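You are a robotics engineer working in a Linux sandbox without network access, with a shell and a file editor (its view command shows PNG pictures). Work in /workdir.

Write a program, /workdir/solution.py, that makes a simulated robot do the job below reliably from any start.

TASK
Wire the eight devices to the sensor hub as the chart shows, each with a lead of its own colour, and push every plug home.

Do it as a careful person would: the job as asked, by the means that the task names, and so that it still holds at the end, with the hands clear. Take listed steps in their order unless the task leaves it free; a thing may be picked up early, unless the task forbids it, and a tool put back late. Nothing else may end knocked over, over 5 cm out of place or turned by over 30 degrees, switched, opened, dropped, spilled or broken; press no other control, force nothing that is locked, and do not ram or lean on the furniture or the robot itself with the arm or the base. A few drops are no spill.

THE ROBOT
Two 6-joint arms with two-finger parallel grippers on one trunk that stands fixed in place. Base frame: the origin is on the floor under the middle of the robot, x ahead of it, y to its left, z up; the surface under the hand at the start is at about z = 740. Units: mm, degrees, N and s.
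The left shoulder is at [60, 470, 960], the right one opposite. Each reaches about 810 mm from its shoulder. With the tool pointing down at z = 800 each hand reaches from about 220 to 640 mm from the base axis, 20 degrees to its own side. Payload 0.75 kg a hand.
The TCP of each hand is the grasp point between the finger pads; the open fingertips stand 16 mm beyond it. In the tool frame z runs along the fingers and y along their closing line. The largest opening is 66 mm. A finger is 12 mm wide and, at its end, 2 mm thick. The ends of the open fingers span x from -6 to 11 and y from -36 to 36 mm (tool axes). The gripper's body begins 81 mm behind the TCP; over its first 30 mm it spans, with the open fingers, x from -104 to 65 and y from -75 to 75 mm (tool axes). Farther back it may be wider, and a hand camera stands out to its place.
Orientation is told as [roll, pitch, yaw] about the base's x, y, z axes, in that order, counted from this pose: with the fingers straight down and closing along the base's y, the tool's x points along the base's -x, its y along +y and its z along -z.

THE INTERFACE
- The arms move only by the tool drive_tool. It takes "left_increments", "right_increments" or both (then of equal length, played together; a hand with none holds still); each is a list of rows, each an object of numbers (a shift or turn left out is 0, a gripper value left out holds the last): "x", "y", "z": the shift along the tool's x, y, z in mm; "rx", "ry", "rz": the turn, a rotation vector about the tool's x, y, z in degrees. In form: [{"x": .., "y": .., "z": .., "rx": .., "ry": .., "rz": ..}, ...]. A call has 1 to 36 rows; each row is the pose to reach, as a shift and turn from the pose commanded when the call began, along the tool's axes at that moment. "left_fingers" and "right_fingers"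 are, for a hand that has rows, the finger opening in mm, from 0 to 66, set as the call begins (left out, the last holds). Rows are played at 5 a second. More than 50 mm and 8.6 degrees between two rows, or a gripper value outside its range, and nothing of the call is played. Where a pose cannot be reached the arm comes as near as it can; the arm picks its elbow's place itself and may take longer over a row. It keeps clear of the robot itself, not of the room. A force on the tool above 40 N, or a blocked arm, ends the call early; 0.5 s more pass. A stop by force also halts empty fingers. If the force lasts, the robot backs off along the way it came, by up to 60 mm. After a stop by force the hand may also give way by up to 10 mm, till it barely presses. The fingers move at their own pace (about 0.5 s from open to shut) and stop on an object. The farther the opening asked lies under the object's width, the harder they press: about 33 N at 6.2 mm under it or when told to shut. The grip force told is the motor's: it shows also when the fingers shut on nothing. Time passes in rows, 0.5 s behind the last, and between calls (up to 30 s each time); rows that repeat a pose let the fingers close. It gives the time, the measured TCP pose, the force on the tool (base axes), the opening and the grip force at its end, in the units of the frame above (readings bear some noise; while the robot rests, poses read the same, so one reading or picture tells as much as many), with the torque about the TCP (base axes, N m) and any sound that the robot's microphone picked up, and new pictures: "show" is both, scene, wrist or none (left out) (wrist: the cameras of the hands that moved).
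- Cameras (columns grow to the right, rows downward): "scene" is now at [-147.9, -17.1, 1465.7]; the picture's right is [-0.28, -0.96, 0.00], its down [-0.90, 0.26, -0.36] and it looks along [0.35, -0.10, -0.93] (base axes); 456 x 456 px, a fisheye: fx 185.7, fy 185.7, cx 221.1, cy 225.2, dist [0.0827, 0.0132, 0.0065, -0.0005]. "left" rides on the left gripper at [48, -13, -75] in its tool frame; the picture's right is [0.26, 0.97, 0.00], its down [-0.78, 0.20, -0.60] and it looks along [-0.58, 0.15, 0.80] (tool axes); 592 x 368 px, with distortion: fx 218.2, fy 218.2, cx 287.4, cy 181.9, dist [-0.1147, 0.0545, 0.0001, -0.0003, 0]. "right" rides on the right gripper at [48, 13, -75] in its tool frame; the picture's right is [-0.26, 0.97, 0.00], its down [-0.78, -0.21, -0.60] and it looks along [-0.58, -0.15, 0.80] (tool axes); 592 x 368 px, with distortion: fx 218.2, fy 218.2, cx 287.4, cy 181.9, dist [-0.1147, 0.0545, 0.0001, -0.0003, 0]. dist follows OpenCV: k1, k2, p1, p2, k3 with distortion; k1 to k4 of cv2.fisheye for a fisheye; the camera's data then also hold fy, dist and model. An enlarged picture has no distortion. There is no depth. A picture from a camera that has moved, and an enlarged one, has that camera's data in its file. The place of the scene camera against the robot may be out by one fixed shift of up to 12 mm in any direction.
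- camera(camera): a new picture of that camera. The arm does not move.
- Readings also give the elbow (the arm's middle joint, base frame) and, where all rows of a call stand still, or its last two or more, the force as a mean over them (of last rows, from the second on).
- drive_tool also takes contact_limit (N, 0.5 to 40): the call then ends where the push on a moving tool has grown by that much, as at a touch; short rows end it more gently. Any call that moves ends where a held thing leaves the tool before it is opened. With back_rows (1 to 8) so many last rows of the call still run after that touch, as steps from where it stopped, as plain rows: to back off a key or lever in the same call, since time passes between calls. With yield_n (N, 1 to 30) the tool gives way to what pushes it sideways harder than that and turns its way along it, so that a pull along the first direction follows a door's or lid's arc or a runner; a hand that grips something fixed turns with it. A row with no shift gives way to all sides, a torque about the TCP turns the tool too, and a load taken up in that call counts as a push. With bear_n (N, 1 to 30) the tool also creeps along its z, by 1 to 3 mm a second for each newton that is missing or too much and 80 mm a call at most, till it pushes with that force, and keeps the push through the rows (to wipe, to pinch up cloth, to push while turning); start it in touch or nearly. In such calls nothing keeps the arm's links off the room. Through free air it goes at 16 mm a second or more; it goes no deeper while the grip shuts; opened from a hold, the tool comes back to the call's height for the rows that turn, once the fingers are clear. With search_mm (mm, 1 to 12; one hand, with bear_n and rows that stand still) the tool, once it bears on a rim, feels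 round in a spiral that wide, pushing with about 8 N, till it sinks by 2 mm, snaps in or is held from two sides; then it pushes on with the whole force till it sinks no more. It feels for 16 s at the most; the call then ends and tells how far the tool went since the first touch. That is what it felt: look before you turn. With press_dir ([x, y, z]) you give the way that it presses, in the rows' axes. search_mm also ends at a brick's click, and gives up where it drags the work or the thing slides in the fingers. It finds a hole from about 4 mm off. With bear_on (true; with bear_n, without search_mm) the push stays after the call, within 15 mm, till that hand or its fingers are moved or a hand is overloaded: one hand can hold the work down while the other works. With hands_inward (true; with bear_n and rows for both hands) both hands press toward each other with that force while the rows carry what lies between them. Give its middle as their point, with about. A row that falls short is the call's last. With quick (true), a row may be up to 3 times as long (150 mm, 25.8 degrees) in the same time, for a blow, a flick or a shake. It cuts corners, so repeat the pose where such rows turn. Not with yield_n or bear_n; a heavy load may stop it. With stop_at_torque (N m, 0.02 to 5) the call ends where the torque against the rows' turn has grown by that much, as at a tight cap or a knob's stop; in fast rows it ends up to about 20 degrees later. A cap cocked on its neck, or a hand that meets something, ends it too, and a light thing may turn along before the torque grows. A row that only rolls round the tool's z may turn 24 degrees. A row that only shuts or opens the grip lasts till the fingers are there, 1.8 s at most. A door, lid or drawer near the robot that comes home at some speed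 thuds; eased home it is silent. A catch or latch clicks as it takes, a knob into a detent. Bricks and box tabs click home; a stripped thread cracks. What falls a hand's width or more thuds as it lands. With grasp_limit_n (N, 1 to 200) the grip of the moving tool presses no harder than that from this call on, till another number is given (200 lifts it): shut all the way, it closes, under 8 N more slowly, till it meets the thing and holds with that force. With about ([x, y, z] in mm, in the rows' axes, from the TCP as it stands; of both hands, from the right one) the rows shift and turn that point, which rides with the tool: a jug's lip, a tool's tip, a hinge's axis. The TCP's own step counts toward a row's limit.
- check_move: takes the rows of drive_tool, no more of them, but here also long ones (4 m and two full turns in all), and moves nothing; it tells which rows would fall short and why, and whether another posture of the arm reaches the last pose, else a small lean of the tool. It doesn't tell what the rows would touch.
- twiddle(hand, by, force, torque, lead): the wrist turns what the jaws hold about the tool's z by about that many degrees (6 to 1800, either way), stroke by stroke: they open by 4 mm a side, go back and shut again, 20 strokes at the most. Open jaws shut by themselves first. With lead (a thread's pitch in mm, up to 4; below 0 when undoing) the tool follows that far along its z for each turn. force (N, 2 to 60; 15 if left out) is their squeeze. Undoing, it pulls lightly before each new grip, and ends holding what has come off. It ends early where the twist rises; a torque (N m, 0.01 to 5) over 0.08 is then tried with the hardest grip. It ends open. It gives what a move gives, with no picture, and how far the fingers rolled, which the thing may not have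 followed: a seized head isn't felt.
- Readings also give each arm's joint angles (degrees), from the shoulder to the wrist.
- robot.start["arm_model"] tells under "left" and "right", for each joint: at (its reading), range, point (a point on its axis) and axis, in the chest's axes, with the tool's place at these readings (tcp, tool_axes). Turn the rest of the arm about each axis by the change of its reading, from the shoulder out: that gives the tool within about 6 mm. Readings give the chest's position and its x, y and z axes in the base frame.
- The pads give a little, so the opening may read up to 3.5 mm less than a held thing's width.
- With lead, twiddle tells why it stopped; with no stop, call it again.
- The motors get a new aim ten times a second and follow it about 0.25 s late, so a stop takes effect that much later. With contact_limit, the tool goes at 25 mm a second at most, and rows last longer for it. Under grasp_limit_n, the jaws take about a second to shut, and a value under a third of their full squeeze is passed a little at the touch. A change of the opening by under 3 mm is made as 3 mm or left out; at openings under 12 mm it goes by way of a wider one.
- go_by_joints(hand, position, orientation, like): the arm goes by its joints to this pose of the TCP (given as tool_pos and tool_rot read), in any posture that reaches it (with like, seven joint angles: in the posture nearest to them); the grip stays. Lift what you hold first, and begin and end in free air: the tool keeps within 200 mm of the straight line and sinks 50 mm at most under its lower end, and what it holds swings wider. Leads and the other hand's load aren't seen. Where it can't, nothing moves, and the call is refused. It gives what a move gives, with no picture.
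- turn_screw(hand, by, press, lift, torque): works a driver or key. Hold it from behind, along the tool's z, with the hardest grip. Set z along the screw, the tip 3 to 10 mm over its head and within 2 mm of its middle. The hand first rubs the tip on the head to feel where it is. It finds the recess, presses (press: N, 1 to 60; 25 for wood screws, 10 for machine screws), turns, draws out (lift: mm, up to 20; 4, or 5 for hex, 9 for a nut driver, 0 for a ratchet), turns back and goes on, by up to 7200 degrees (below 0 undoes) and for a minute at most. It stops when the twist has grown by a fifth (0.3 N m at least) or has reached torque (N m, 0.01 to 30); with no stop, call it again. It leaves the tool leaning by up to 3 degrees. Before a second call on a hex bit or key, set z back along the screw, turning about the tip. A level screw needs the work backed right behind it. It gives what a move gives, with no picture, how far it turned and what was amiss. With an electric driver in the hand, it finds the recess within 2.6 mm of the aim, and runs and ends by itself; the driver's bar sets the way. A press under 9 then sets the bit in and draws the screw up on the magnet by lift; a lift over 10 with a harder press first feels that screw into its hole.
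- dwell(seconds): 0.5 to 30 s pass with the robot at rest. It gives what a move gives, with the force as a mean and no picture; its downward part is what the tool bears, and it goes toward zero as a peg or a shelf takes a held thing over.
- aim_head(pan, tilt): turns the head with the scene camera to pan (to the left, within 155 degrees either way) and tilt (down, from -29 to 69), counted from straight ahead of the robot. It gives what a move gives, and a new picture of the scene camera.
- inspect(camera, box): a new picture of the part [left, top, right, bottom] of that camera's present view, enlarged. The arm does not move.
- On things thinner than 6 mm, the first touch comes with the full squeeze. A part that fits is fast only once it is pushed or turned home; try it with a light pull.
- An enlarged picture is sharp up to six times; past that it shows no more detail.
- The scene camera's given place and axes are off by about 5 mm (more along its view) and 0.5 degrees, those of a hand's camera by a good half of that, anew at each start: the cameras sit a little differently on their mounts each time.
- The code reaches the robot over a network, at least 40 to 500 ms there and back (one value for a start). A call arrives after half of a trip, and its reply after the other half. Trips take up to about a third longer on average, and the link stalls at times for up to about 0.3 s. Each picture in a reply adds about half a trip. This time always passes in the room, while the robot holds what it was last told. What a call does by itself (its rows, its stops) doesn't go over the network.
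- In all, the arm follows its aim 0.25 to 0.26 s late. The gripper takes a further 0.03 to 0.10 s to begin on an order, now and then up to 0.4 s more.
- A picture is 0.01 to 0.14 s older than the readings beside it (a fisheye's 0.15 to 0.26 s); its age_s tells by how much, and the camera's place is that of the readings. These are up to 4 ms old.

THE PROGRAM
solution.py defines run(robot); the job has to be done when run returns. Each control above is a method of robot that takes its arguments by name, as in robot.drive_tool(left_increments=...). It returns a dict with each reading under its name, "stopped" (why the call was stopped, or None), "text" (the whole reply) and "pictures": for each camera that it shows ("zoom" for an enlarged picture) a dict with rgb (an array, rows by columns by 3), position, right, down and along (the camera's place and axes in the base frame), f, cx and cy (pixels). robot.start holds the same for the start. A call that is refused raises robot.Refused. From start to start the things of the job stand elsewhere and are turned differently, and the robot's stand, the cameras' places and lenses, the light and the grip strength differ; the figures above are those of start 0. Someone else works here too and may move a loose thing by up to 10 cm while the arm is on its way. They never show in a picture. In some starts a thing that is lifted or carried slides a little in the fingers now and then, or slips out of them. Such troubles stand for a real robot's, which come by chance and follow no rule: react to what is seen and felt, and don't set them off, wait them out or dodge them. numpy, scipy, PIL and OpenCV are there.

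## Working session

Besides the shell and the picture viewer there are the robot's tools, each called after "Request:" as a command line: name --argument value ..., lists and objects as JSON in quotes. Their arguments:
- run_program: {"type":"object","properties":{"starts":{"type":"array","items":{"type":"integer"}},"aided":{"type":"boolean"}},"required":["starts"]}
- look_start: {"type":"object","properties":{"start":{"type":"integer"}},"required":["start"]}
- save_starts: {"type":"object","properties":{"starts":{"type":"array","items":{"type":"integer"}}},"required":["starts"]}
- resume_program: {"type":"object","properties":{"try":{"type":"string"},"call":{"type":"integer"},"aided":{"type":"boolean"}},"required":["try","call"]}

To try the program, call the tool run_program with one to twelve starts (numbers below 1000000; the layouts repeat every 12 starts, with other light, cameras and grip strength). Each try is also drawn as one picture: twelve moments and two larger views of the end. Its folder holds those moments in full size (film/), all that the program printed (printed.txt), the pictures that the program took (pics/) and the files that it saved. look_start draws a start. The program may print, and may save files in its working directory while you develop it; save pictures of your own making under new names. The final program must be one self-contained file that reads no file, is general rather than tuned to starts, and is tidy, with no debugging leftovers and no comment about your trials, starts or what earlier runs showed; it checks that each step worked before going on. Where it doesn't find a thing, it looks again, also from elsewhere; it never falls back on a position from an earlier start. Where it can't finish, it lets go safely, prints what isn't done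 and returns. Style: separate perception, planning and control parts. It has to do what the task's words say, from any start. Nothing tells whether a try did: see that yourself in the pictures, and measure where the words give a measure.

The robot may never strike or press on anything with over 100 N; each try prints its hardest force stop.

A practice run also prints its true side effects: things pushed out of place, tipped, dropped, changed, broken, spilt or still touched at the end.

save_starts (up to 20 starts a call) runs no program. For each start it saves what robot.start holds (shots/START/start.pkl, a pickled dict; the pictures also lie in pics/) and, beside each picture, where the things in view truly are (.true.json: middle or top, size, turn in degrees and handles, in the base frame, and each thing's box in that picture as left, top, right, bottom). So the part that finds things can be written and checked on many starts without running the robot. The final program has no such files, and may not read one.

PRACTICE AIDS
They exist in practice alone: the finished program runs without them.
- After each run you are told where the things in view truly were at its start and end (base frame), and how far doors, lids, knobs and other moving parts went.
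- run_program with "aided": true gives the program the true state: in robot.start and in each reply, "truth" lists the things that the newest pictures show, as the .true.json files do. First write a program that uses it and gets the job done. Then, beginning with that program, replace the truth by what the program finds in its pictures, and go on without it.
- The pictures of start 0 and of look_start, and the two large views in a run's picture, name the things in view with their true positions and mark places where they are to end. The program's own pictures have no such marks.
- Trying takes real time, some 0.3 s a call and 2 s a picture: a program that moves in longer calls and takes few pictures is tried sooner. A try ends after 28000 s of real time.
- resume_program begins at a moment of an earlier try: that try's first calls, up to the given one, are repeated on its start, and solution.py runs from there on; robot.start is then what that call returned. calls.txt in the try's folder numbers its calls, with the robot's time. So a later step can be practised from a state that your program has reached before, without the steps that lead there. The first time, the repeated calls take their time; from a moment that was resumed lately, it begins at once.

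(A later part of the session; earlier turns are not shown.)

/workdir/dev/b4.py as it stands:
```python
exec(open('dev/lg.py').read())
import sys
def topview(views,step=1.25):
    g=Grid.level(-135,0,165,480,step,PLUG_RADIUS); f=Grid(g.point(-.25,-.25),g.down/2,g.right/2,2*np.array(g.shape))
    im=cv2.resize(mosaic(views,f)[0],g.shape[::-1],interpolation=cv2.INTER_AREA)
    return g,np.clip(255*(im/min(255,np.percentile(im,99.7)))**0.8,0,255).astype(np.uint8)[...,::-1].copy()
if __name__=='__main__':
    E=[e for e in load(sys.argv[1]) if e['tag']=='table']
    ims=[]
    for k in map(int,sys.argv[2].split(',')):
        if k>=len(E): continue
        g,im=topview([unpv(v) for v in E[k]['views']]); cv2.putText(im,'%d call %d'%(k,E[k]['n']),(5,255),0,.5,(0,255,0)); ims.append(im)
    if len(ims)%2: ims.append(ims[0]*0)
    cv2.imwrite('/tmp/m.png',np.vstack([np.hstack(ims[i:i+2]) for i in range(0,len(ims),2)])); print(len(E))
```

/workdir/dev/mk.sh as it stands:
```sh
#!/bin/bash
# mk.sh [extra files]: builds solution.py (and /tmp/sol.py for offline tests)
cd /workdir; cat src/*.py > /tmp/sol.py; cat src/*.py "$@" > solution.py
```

```bash
cd /workdir && sed -n 38,187p src/20_rack.py
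```

```text
            if score > 0.7:
                found.append((socket_point(y), view.project(grid.point(i + size, j + size))))
    return found


def protrusion(views, y):
    """How far a plug seems to stand out of a socket, by the edge between its body and its darker collar."""
    step, collar_x = 0.25, -8.7
    along, around = np.arange(-24, -3, step), np.radians(np.linspace(-25, 25, 9))
    points = socket_point(y) + np.outer(along, X)[:, None] + PLUG_RADIUS * np.c_[0 * around, np.sin(around), np.cos(around)]
    for view in views[::-1]:
        colours, inside = view.sample(points)
        if inside.all():
            fall = -ndimage.gaussian_filter1d(np.log(colours.max(2) + 10.0).mean(1), 2.5, order=1) / step
            edges = along[(fall == ndimage.maximum_filter1d(fall, 13)) & (fall > 0.07) & (along < collar_x + 2)]
            return collar_x - edges[0] if len(edges) else SEAT_DEPTH
    return SEAT_DEPTH


def fit_head(views, rough):
    """The transform that takes the head camera's views into the rack frame, fitted to the sockets."""
    start = inverse(rough)
    eye = pose(apply(start, views[0].eye))

    def frame(values):
        return eye @ small_pose(values) @ inverse(eye) @ start

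    values = np.zeros(6)
    for reach in (9, 9, 4):
        holes = [(view, *hole) for view in views for hole in find_holes(view.moved(frame(values)), reach)]
        if len(holes) < 8:
            return None

        def errors(trial):
            misses = [view.moved(frame(trial)).project(point) - pixel for view, point, pixel in holes]
            return np.r_[np.ravel(misses) / 0.2, trial / (40, 40, 40, 0.4, 0.4, 3)]

        values = least_squares(errors, values, loss='soft_l1').x
    return frame(values) if len({point[1] for _, point, _ in holes}) >= 14 else None


class Face:
    """The look of the rack's face, by which a hand camera finds its own place."""
    STEP = 0.5

    def __init__(self, views):
        self.grid = Grid.upright(0, SOCKET_Z + 20, 480, 75, self.STEP)
        self.texture = tone(mosaic(views, self.grid)[0])
        self.patches = [(y, SOCKET_Z + dz, width, height) for y in PORT_Y
                        for dz, width, height in ((0, 13, 13), (24, 12, 8), (36, 12, 8))]
        self.patches += [(y, SOCKET_Z, 9, 9) for y in DEVICE_Y]
        self.patches += [(y + dy, SOCKET_Z + dz, 10, 9) for y in DEVICE_Y for dy in (-19, 0, 19) for dz in (26, 43)]

    def _correlate(self, view, reach):
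        image, inside = view.sample(self.grid.points())
        image, reach = tone(image), int(reach / self.STEP)
        for y, z, width, height in self.patches:
            point = np.array([0.0, y, z])
            i, j = (int(round(v)) for v in self.grid.pixel(point))
            a, b = int(height / self.STEP), int(width / self.STEP)
            patch = np.s_[i - a:i + a + 1, j - b:j + b + 1]
            if inside[patch].all() and unit(point - view.eye)[0] > 0.4:
                around = image[i - a - reach:i + a + reach + 1, j - b - reach:j + b + reach + 1]
                yield point, cv2.matchTemplate(around, self.texture[patch], cv2.TM_CCOEFF_NORMED)

    def _offset(self, i, j, scores):
        middle = (len(scores) - 1) / 2
        return self.grid.point(i - middle, j - middle) - self.grid.corner

    def match(self, view):
        """Points of the face and the pixels at which the view shows them, or None."""
        votes = sum(ndimage.maximum_filter(np.maximum(scores - 0.55, 0), 9) for _, scores in self._correlate(view, 34))
        if np.isscalar(votes):
            return None
        eye = pose(view.eye)
        values = np.r_[-self._offset(*peak(ndimage.gaussian_filter(votes, 2))[:2], votes), 0, 0, 0]

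        def placed(trial):
            return view.moved(eye @ small_pose(trial) @ inverse(eye))

        for reach, least in ((9, 0.7), (4, 0.8), (2, 0.85)):
            points, pixels = [], []
            for point, scores in self._correlate(placed(values), reach):
                i, j, score = peak(scores)
                if score > least:
                    points.append(point)
                    pixels.append(placed(values).project(point + self._offset(i, j, scores)))
            if len(points) < 6:
                return None
            values = least_squares(
                lambda trial: np.r_[(placed(trial).project(points) - pixels).ravel() / 0.3, trial[:3] / 30, trial[3:] / 8],
                values, loss='soft_l1').x
        good = np.linalg.norm(placed(values).project(points) - pixels, axis=1) < 0.7
        return (np.array(points)[good], np.array(pixels)[good]) if good.sum() >= 6 else None


@dataclass
class Link:
    """One row of the chart: the places of a device's socket and of its port, and the lead's colour."""
    device: float
    port: float
    colour: str

    def __str__(self):
        return (f'the {self.colour} lead from device {DEVICE_Y.index(self.device) + 1} from the left '
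                f'to port {PORT_Y.index(self.port) + 1}')


CHART_X = 95.0
CHART_CELLS = [(y, z) for y in (177.0, -130.0) for z in (286.0, 251.0, 216.0, 181.5)]
LABEL_LINES_Z = (84.0, 70.0)


def text_strip(views, grid, height=20):
    """The line of dark text on a grid, cut to its extent and scaled to a fixed height."""
    image = mosaic(views, grid)[0].max(2).astype(np.float32)
    ink, paper = np.percentile(image, (4, 85))
    dark = image < 0.6 * ink + 0.4 * paper
    labels, _ = ndimage.label(dark)
    dark &= ~np.isin(labels, np.r_[labels[0], labels[-1]])
    rows, columns = np.nonzero(dark)
    if len(rows) < 50:
        raise Trouble('a name cannot be read')
    cut = image[rows.min():rows.max() + 1, columns.min():columns.max() + 1]
    return cv2.resize(np.clip((paper - cut) / (paper - ink), 0, 1), (height * cut.shape[1] // len(cut), height))


def read_chart(views):
    """Finds each device's label among the chart's rows, which run from port 1 to port 8."""
    def signature(strip):
        strip = ndimage.gaussian_filter(cv2.resize(strip, (220, 20)), (1.2, 2.2))
        return unit((strip - strip.mean()).ravel())

    rows = [signature(text_strip(views, Grid.upright(y, z, 90, 14, 0.5, CHART_X))) for y, z in CHART_CELLS]
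    labels = []
    for y in DEVICE_Y:
        first, second = (text_strip(views, Grid.upright(y, z, 27.5, 7.5, 0.25)) for z in LABEL_LINES_Z)
        labels.append(signature(np.hstack([first, np.zeros((20, 9)), second])))
    likeness = np.array(labels) @ np.array(rows).T
    devices, ports = linear_sum_assignment(-likeness)
    if likeness[devices, ports].mean() < 0.55:
        raise Trouble('the labels do not match the chart')
    links = []
    for device, port in zip(devices, ports):
        y, z = CHART_CELLS[port]
        chip = mosaic(views, Grid.upright(y - 130, z, 30, 9, 1.0, CHART_X))[0]
        links.append(Link(DEVICE_Y[device], PORT_Y[port], colour_name(chip)))
    return links
```

```bash
cd /workdir && sed -n 1,245p src/25_leads.py
```

```text
# ======================================================================================
# Perception: the leads on the table
# ======================================================================================

@dataclass(eq=False)
class Plug:
    """A plug's middle and the unit vector towards its tip."""
    centre: np.ndarray
    axis: np.ndarray
    score: float = 1.0
    socket: float = None

    @classmethod
    def seated(cls, y):
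        return cls(socket_point(y) + (SEAT_DEPTH - PLUG_HALF) * X, X, socket=y)

    @property
    def heading(self):
        return float(heading_of(self.axis))

    @property
    def frame(self):
        """Its place and heading as a pose on the table."""
        return pose(self.centre * (1, 1, 0), turn(self.heading * Z))

    def at(self, along):
        return self.centre + np.multiply.outer(along, self.axis)

    def moved(self, frame):
        return Plug(apply(frame, self.centre), frame[:3, :3] @ self.axis, self.score)


@dataclass(eq=False)
class Lead:
    """Two plugs, the cable's course between them if known, and how far they may have moved since they were seen."""
    colour: str
    plugs: list
    link: Link = None
    cable: np.ndarray = None
    roam: float = 8.0
    failures: int = 0

    def loose(self):
        return [plug for plug in self.plugs if plug.socket is None]

    def seated(self):
        return [plug for plug in self.plugs if plug.socket is not None]

    def course(self, plug):
        """The cable's course from this plug on, as far as it is known."""
        if self.cable is None:
            return plug.at(-PLUG_HALF - Trail.STRIDE * np.arange(1, 8))
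        first, last = np.linalg.norm(self.cable[[0, -1]] - plug.at(-PLUG_HALF), axis=1)
        return self.cable if first < last else self.cable[::-1]


def plug_radius(along):
    return np.interp(along, *PLUG_OUTLINE.T, left=CABLE_RADIUS, right=0.0)


class TableMap:
    """The table in front of the rack as seen from above."""
    STEP = 1.5
    RIDGE_ANGLES = 18
    HIDDEN_BEFORE_X = -318.0

    def __init__(self, views):
        self.grid = Grid.level(-165, 0, 195, 530, self.STEP, PLUG_RADIUS)
        fine = Grid(self.grid.point(-0.25, -0.25), self.grid.down / 2, self.grid.right / 2, 2 * np.array(self.grid.shape))
        image, seen = mosaic(views, fine)
        self.image = cv2.resize(image, self.grid.shape[::-1], interpolation=cv2.INTER_AREA)
        self.seen = seen[::2, ::2] & (self.grid.points()[..., 0] > self.HIDDEN_BEFORE_X)
        self.views, self.eye = views, views[0].eye
        self.light = np.log(self.image.max(2) + 12.0).astype(np.float32)
        self.light[~seen[::2, ::2]] = np.median(self.light[self.seen])
        layers = self._layers()
        self.things = self._things(layers)
        self.ridges = self._ridges(layers)
        self.plugs = self._plugs()
        self.empty_sockets = {point[1] for view in views for point, _ in find_holes(view, 2)}

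    def _kernel_axes(self, heading, size):
        x, y = -np.mgrid[-size:size + 1, -size:size + 1] * self.STEP
        cos, sin = direction(heading)[:2]
        return x * cos + y * sin, y * cos - x * sin

    def _layers(self):
        """For each colour, how much each place stands out from the table in it (0 to 1)."""
        table = cv2.morphologyEx(cv2.medianBlur(self.light, 5), cv2.MORPH_OPEN, np.ones((17, 17), np.uint8))
        table = cv2.blur(table, (17, 17))
        yellow = np.clip((yellowness(self.image) - 0.2) / 0.3, 0, 1)
        return {'yellow': yellow, 'grey': np.clip((self.light - table - 0.08) / 0.3, 0, 1) * (1 - yellow)}

    def _things(self, layers):
        """The points of the map, short of the rail, at which something other than the table shows."""
        points = self.grid.points()
        labels, _ = ndimage.label((sum(layers.values()) > 0.7) & self.seen & (points[..., 0] < -14), np.ones((3, 3)))
        return points[(labels > 0) & (np.bincount(labels.ravel())[labels] > 8)]

    def _ridges(self, layers):
        """For each colour and direction, how much each place looks like a piece of cable (0 to 1)."""
        ridges = {colour: [] for colour in layers}
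        for heading in np.arange(self.RIDGE_ANGLES) * 180 / self.RIDGE_ANGLES:
            along, across = self._kernel_axes(heading, 7)
            middle, *sides = (np.exp(-(along / 5.5) ** 2 - ((across - t) / 1.2) ** 2) for t in (0, -4.5, 4.5))
            for colour, layer in layers.items():
                core, left, right = (cv2.filter2D(layer, -1, k / k.sum()) for k in (middle, *sides))
                ridges[colour].append(core - 0.45 * np.minimum(left, right) - 0.25 * np.maximum(left, right))
        return {colour: np.clip(np.array(stack) / 0.75, 0, 1) for colour, stack in ridges.items()}

    def _plugs(self):
        """Whatever looks like a loose plug, by colour. A doubtful one is listed both ways round."""
        light = self.light - self.light.mean()
        headings, scores = np.arange(0, 360, 10), []
        for heading in headings:
            along, across = self._kernel_axes(heading, 29)
            inside = np.clip((plug_radius(along) - np.abs(across)) / self.STEP + 0.5, 0, 1) * (along < PLUG_HALF)
            weight = (np.abs(across) < 13) * (np.abs(along + 3) < 37) * np.where((along > 6.5) & (inside > 0), 0.6, 1.0)
            shape = inside - (inside * weight).sum() / weight.sum()
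            spread = cv2.filter2D(light ** 2, -1, weight) - cv2.filter2D(light, -1, weight) ** 2 / weight.sum()
            norm = np.sqrt((shape ** 2 * weight).sum() * (np.maximum(spread, 0) + weight.sum() * 0.05 ** 2))
            scores.append(cv2.filter2D(light, -1, shape * weight) / norm)
        scores = np.array(scores)
        tops = (scores == ndimage.maximum_filter(scores, (7, 11, 11), mode=('wrap', 'nearest', 'nearest'))) & (scores > 0.45)
        found = {colour: [] for colour in self.ridges}
        for k, i, j in sorted(zip(*np.nonzero(tops)), key=lambda index: -scores[index]):
            before, top, after = scores[[k - 1, k, (k + 1) % len(headings)], i, j]
            heading = headings[k] + 5 * (after - before) / (2 * top - before - after + 1e-9)
            plug = Plug(self.grid.point(i, j), direction(heading), float(top))
            body = self.cells(plug.at(np.arange(-14, 5, 2.0)))
            if plug.at(np.array([-20, 20]))[:, 0].max() < -5 and self.seen[body].all():
                fan = heading + np.arange(-24, 25, 6)
                tails = plug.at(-PLUG_HALF) - np.multiply.outer([6, 12, 18, 24], direction(fan))
                names = [colour_name(colour) for colour in self.image[body]]
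                for colour in found:
                    if names.count(colour) >= 3:
                        doubt = 0.35 * self.lack_of_cable(colour, tails, fan).min(1).mean() + 0.1 * (names.count(colour) < 5)
                        found[colour].append(replace(plug, score=plug.score - doubt))
        return {colour: sorted((plug for plug in plugs if plug.score > 0.45), key=lambda plug: -plug.score)[:14]
                for colour, plugs in found.items()}

    def cells(self, points):
        return tuple(np.clip(np.round(v).astype(int), 0, n - 1) for v, n in zip(self.grid.pixel(points), self.grid.shape))

    def lack_of_cable(self, colour, points, headings):
        """0 where a cable of this colour runs through the point along the heading, 1 where none does."""
        cells = self.cells(points)
        layer = np.round(np.asarray(headings) * self.RIDGE_ANGLES / 180).astype(int) % self.RIDGE_ANGLES
        return np.where(self.seen[cells], (1 - self.ridges[colour][(layer, *cells)]) ** 2, 0.2)

    def holds_plug(self, socket):
        return socket not in self.empty_sockets and protrusion(self.views, socket) < SEAT_DEPTH

    def protrusions(self, sockets):
        """For each of these sockets, how much farther than usual its plug stands out."""
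        seen = [protrusion(self.views, y) for y in sockets]
        return np.array(seen) - np.median(seen + [0.0, 0.0])

    def _shade(self, course, k):
        """The least brightness along the middle of a cable about one point of its course."""
        index, steps = np.arange(len(course)) - k, np.linspace(-4, 4, 41)
        curve = np.polyfit(index[np.abs(index) < 8], course[np.abs(index) < 8], 2)
        offsets = np.array([a + b * steps / 4 for a, b in itertools.product(np.linspace(-2, 2, 9), repeat=2)])
        points = np.vander(steps, 3) @ curve + offsets[..., None] * np.cross(unit(curve[1]), Z)
        lines = np.log(max((colours.max(2) * inside for colours, inside in (view.sample(points) for view in self.views)), key=np.sum) + 10.0)
        return np.sort(lines[lines.mean(1).argmax()])[:8].mean()

    def upper_plug(self, lead):
        """The plug whose end of the cable lies on top where the cable crosses itself, or None.

        The lower strand is shaded where it passes under.
        """
        course = lead.course(lead.plugs[0])
        nearness = np.triu(5 - np.linalg.norm(course[:, None] - course, axis=2), 15)
        if nearness.max() <= 0:
            return None
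        return lead.plugs[np.argmax([self._shade(course, k) for k in np.unravel_index(nearness.argmax(), nearness.shape)])]

    def at_height(self, points, z=PLUG_RADIUS):
        """Slides points along their lines of sight to a height; by default to where they show on the map."""
        sight = points - self.eye
        return self.eye + sight * ((z - self.eye[2]) / sight[..., 2])[..., None]


class Trail:
    """The likely courses of a cable from a plug to about its middle, found by a beam search."""
    STRIDE, WIDTH, LEEWAY = 4.0, 400, 10
    BENDS = np.array([0, -4, 4, -9, 9, -16, 16, -26, 26.0])

    def __init__(self, table, plug, colour):
        start, behind = table.at_height(plug.at(np.array([-PLUG_HALF, -PLUG_HALF - 5])))
        heading = heading_of(behind - start)
        places = start + np.outer([0, -1.5, 1.5, -3, 3], direction(heading + 90))
        headings, turning, costs = np.full(5, heading), np.zeros(5), np.zeros(5)
        self.half = int((CABLE_LENGTH / 2 + (0 if plug.socket is None else 30)) / self.STRIDE)
        self.history, ends, self.end_index = [], [], []
        for count in range(self.half + self.LEEWAY):
            parents = np.repeat(np.arange(len(places)), len(self.BENDS))
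            bends = np.tile(self.BENDS, len(places))
            headings = headings[parents] + bends
            places = places[parents] + self.STRIDE * direction(headings)
            costs = (costs[parents] + table.lack_of_cable(colour, places, headings)
                     + (bends / 35) ** 2 + ((bends - turning[parents]) / 30) ** 2)
            order = np.argsort(costs)
            cells = np.round(places[:, :2] / 3) @ (1e5, 1e2) + np.round(headings % 360 / 12)
            keep = order[np.sort(np.unique(cells[order], return_index=True)[1])[:self.WIDTH]]
            places, headings, turning, costs = places[keep], headings[keep], bends[keep], costs[keep]
            self.history.append((places, parents[keep]))
            surplus = np.full(len(keep), (count + 1 - self.half) * self.STRIDE / 14)
            state = np.c_[places[:, :2] / 3, direction(headings)[:, :2] * 4, np.sqrt(costs), surplus]
            if count + 1 == self.half:
                self.middle = state
            if count + self.LEEWAY >= self.half:
                ends.append(state)
                self.end_index += [(count, k) for k in range(len(keep))]
        self.ends = cKDTree(np.vstack(ends))

    def _course(self, count, index):
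        course = []
        for places, parents in self.history[count::-1]:
            course.append(places[index])
            index = parents[index]
        return np.array(course[::-1])

    def join(self, other):
        """Cost and course of the best cable from this plug to the other's."""
        gaps, partners = other.ends.query(self.middle * (1, 1, -1, -1, 0, 0), distance_upper_bound=8.0)
        costs = gaps ** 2 + self.middle[:, 4] ** 2
        best = costs.argmin()
        if not np.isfinite(costs[best]):
            return np.inf, None
        return costs[best], np.vstack([self._course(self.half - 1, best), other._course(*other.end_index[partners[best]])[::-1]])


def overlapping(first, second):
    along = np.linspace(-14, 14, 8)
    return np.linalg.norm(first.at(along)[:, None] - second.at(along), axis=2).min() < 7


def count_near(points, point):
    return sum(np.linalg.norm((other - point)[:2]) < 8 for other in points)


def cheapest_disjoint(choices, clash):
    """One (cost, plugs, ...) from each list such that no two plugs clash and the sum of costs is least."""
```

```bash
cd /workdir && cat dev/s1.py dev/s2.py dev/lg.py dev/b5.py
```

```text
# s1.py RUN start: strips along every seated plug over time
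exec(open('dev/lg.py').read())
def strip(views,y,step=0.4):
    g=Grid.level(-18,y,28,11,step,SOCKET_Z+7); return mosaic(views,g)[0]
E=[e for e in load(f'runs/{sys.argv[1]}_start{sys.argv[2]}') if e['tag']=='table']
V=[[unpv(v) for v in e['views']] for e in E]
print([v.rgb.shape for v in V[0]])
ys=sorted(DEVICE_Y+PORT_Y,reverse=True); rows=[]
for k in map(int,sys.argv[3].split(',')):
    rows.append(np.hstack([strip(V[k],y) for y in ys]))
im=np.vstack(rows)[...,::-1]; cv2.imwrite('/tmp/a.png',cv2.resize(im,None,fx=1.6,fy=1.6,interpolation=cv2.INTER_CUBIC))
# s2.py RUN starts: how far each seated plug seems to stand out, over time
exec(open('dev/lg.py').read())
import re
def out(views,y):
    step=0.25; xs=np.arange(-24,-4,step); ang=np.radians(np.linspace(-25,25,9))
    pts=np.stack(np.broadcast_arrays(xs[:,None],y+7.3*np.sin(ang),SOCKET_Z+7.3*np.cos(ang)),-1)
    for v in views[::-1]:
        im,ins=v.sample(pts)
        if ins.all():
            p=np.log(im.max(2)+10.).mean(1); g=-ndimage.gaussian_filter1d(p,2.5,order=1)
            k=g.argmax(); return -10.-xs[k], g[k]/step
for s in sys.argv[2:]:
    d=f'runs/{sys.argv[1]}_start{s}'; E=[e for e in load(d) if e['tag']=='table']
    pops=[int(l.split()[0]) for l in open(d+'/out.txt') if 'pop' in l]
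    H={}
    for k,e in enumerate(E):
        V=[unpv(v) for v in e['views']]
        for l in e['leads']:
            for p in l['plugs']:
                if p[3] is not None and len(V)==3: H.setdefault(p[3],[]).append((k,*out(V,p[3])))
    print(s,'pops before map',[next((k for k,e in enumerate(E) if e['n']>n),None) for n in pops])
    print('   first',' '.join('%d:%.1f'%(y,h[0][1]) for y,h in sorted(H.items(),reverse=True)), 'weakest edge %.2f'%min(x[2] for h in H.values() for x in h))
    for y,h in H.items():
        v=np.array([x[1] for x in h])
        if np.ptp(v)>0.8:
            ch=[h[0]]+[b for a,b in zip(h,h[1:]) if abs(a[1]-b[1])>0.4]
            print('     ',y,' '.join('#%d %.1f'%x[:2] for x in ch))
    L=[l for l in open(d+'/out.txt') if 'STEP' in l]
    for y,h in H.items():
        for a,b in zip(h,h[1:]):
            if b[1]-a[1]>0.9:
                l=[x for x in L if int(x.split()[0])<E[b[0]]['n']][-1]
                print('STEPS',s,'%4d +%.1f'%(y,b[1]-a[1]),re.sub(r' s[01]\.\d\d|hazard.*|spot 0 |draw 0 |,7','',l.split('STEP')[1]).strip())
import pickle,sys,numpy as np
exec(open('/tmp/sol.py').read())
np.set_printoptions(suppress=True,linewidth=200,precision=2)
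def load(d):
    out=[]
    with open(d+'/data.pkl','rb') as f:
        while True:
            try: out.append(pickle.load(f))
            except EOFError: break
    return out
def reading(r,side): return pose(r[side+'_tool_pos'],Rotation.from_euler('xyz',r[side+'_tool_rot'],degrees=True).as_matrix()@FINGERS_DOWN)
def unpv(d):
    v=View.__new__(View); v.__dict__.update(d); v.rgb=cv2.imdecode(d['rgb'],1); return v
def aims(L):
    st=L['start']; aim={s:reading(st,s) for s in('left','right')}
    for n,(name,k,r) in enumerate(L['log'],1):
        if name=='go_by_joints': aim[k['hand']]=pose(k['position'],FINGERS_DOWN)
        if name=='drive_tool':
            s='left' if 'left_increments' in k else 'right'
            row=k[s+'_increments'][-1]; aim[s]=aim[s]@small_pose(np.array([row.get(c,0) for c in('x','y','z','rx','ry','rz')]))
            yield n,s,aim[s],r,k
            if r['stopped']: aim[s]=reading(r,s)
# b5.py RUN index starts...: one table map of each start
exec(open('dev/b4.py').read().split("if __name__")[0])
ims=[]
for s in sys.argv[3:]:
    E=[e for e in load(f'runs/{sys.argv[1]}_start{s}') if e['tag']=='table']; k=int(sys.argv[2]); k=min(k,len(E)-1)
    g=Grid.level(-150,0,175,520,1.4,PLUG_RADIUS); f=Grid(g.point(-.25,-.25),g.down/2,g.right/2,2*np.array(g.shape))
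    im=cv2.resize(mosaic([unpv(v) for v in E[k]['views']],f)[0],g.shape[::-1],interpolation=cv2.INTER_AREA)
    im=np.clip(255*(im/min(255,np.percentile(im,99.7)))**0.8,0,255).astype(np.uint8)[...,::-1].copy()
    cv2.putText(im,'%s #%d'%(s,k),(5,240),0,.5,(0,255,0)); ims.append(im)
if len(ims)%2: ims.append(ims[0]*0)
cv2.imwrite('/tmp/m.png',np.vstack([np.hstack(ims[i:i+2]) for i in range(0,len(ims),2)]))
```

```bash
cd /workdir && python dev/s1.py 020 42 33,34,35,36 && cp /tmp/a.png /tmp/a42.png && python dev/s1.py 020 47 36,37,42 && python -c "
import cv2,numpy as np
a=cv2.imread('/tmp/a42.png');b=cv2.imread('/tmp/a.png');cv2.imwrite('/tmp/a.png',np.vstack([a,b]));print(a.shape,b.shape)"
```

```text
[(456, 456, 3), (456, 456, 3), (456, 456, 3)]
[(456, 456, 3), (456, 456, 3), (456, 456, 3)]
(902, 1434, 3) (677, 1434, 3)
```

View /tmp/a.png

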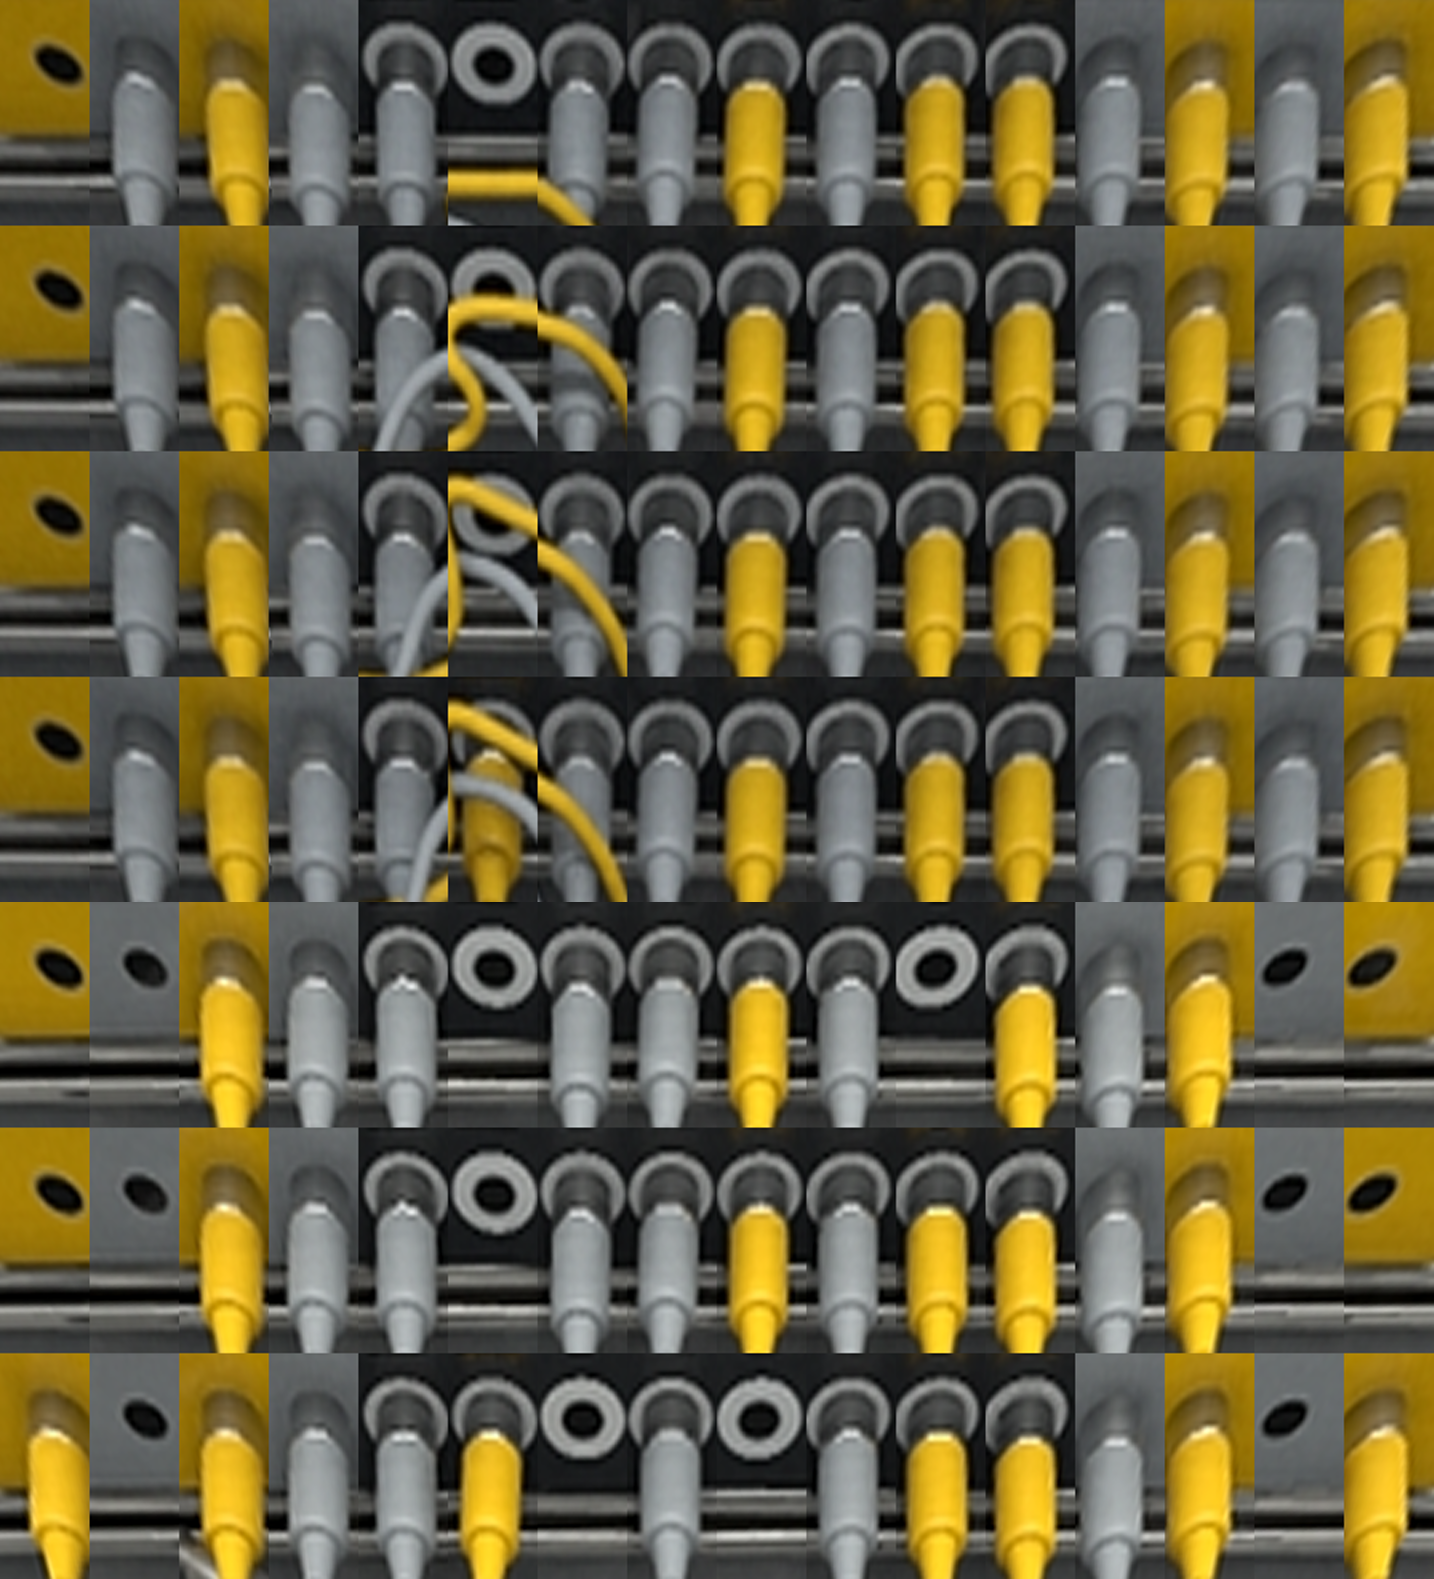

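```bash
cd /workdir && bash dev/mk.sh dev/rec.py && python -m py_compile solution.py
```

```text
(no output)
```

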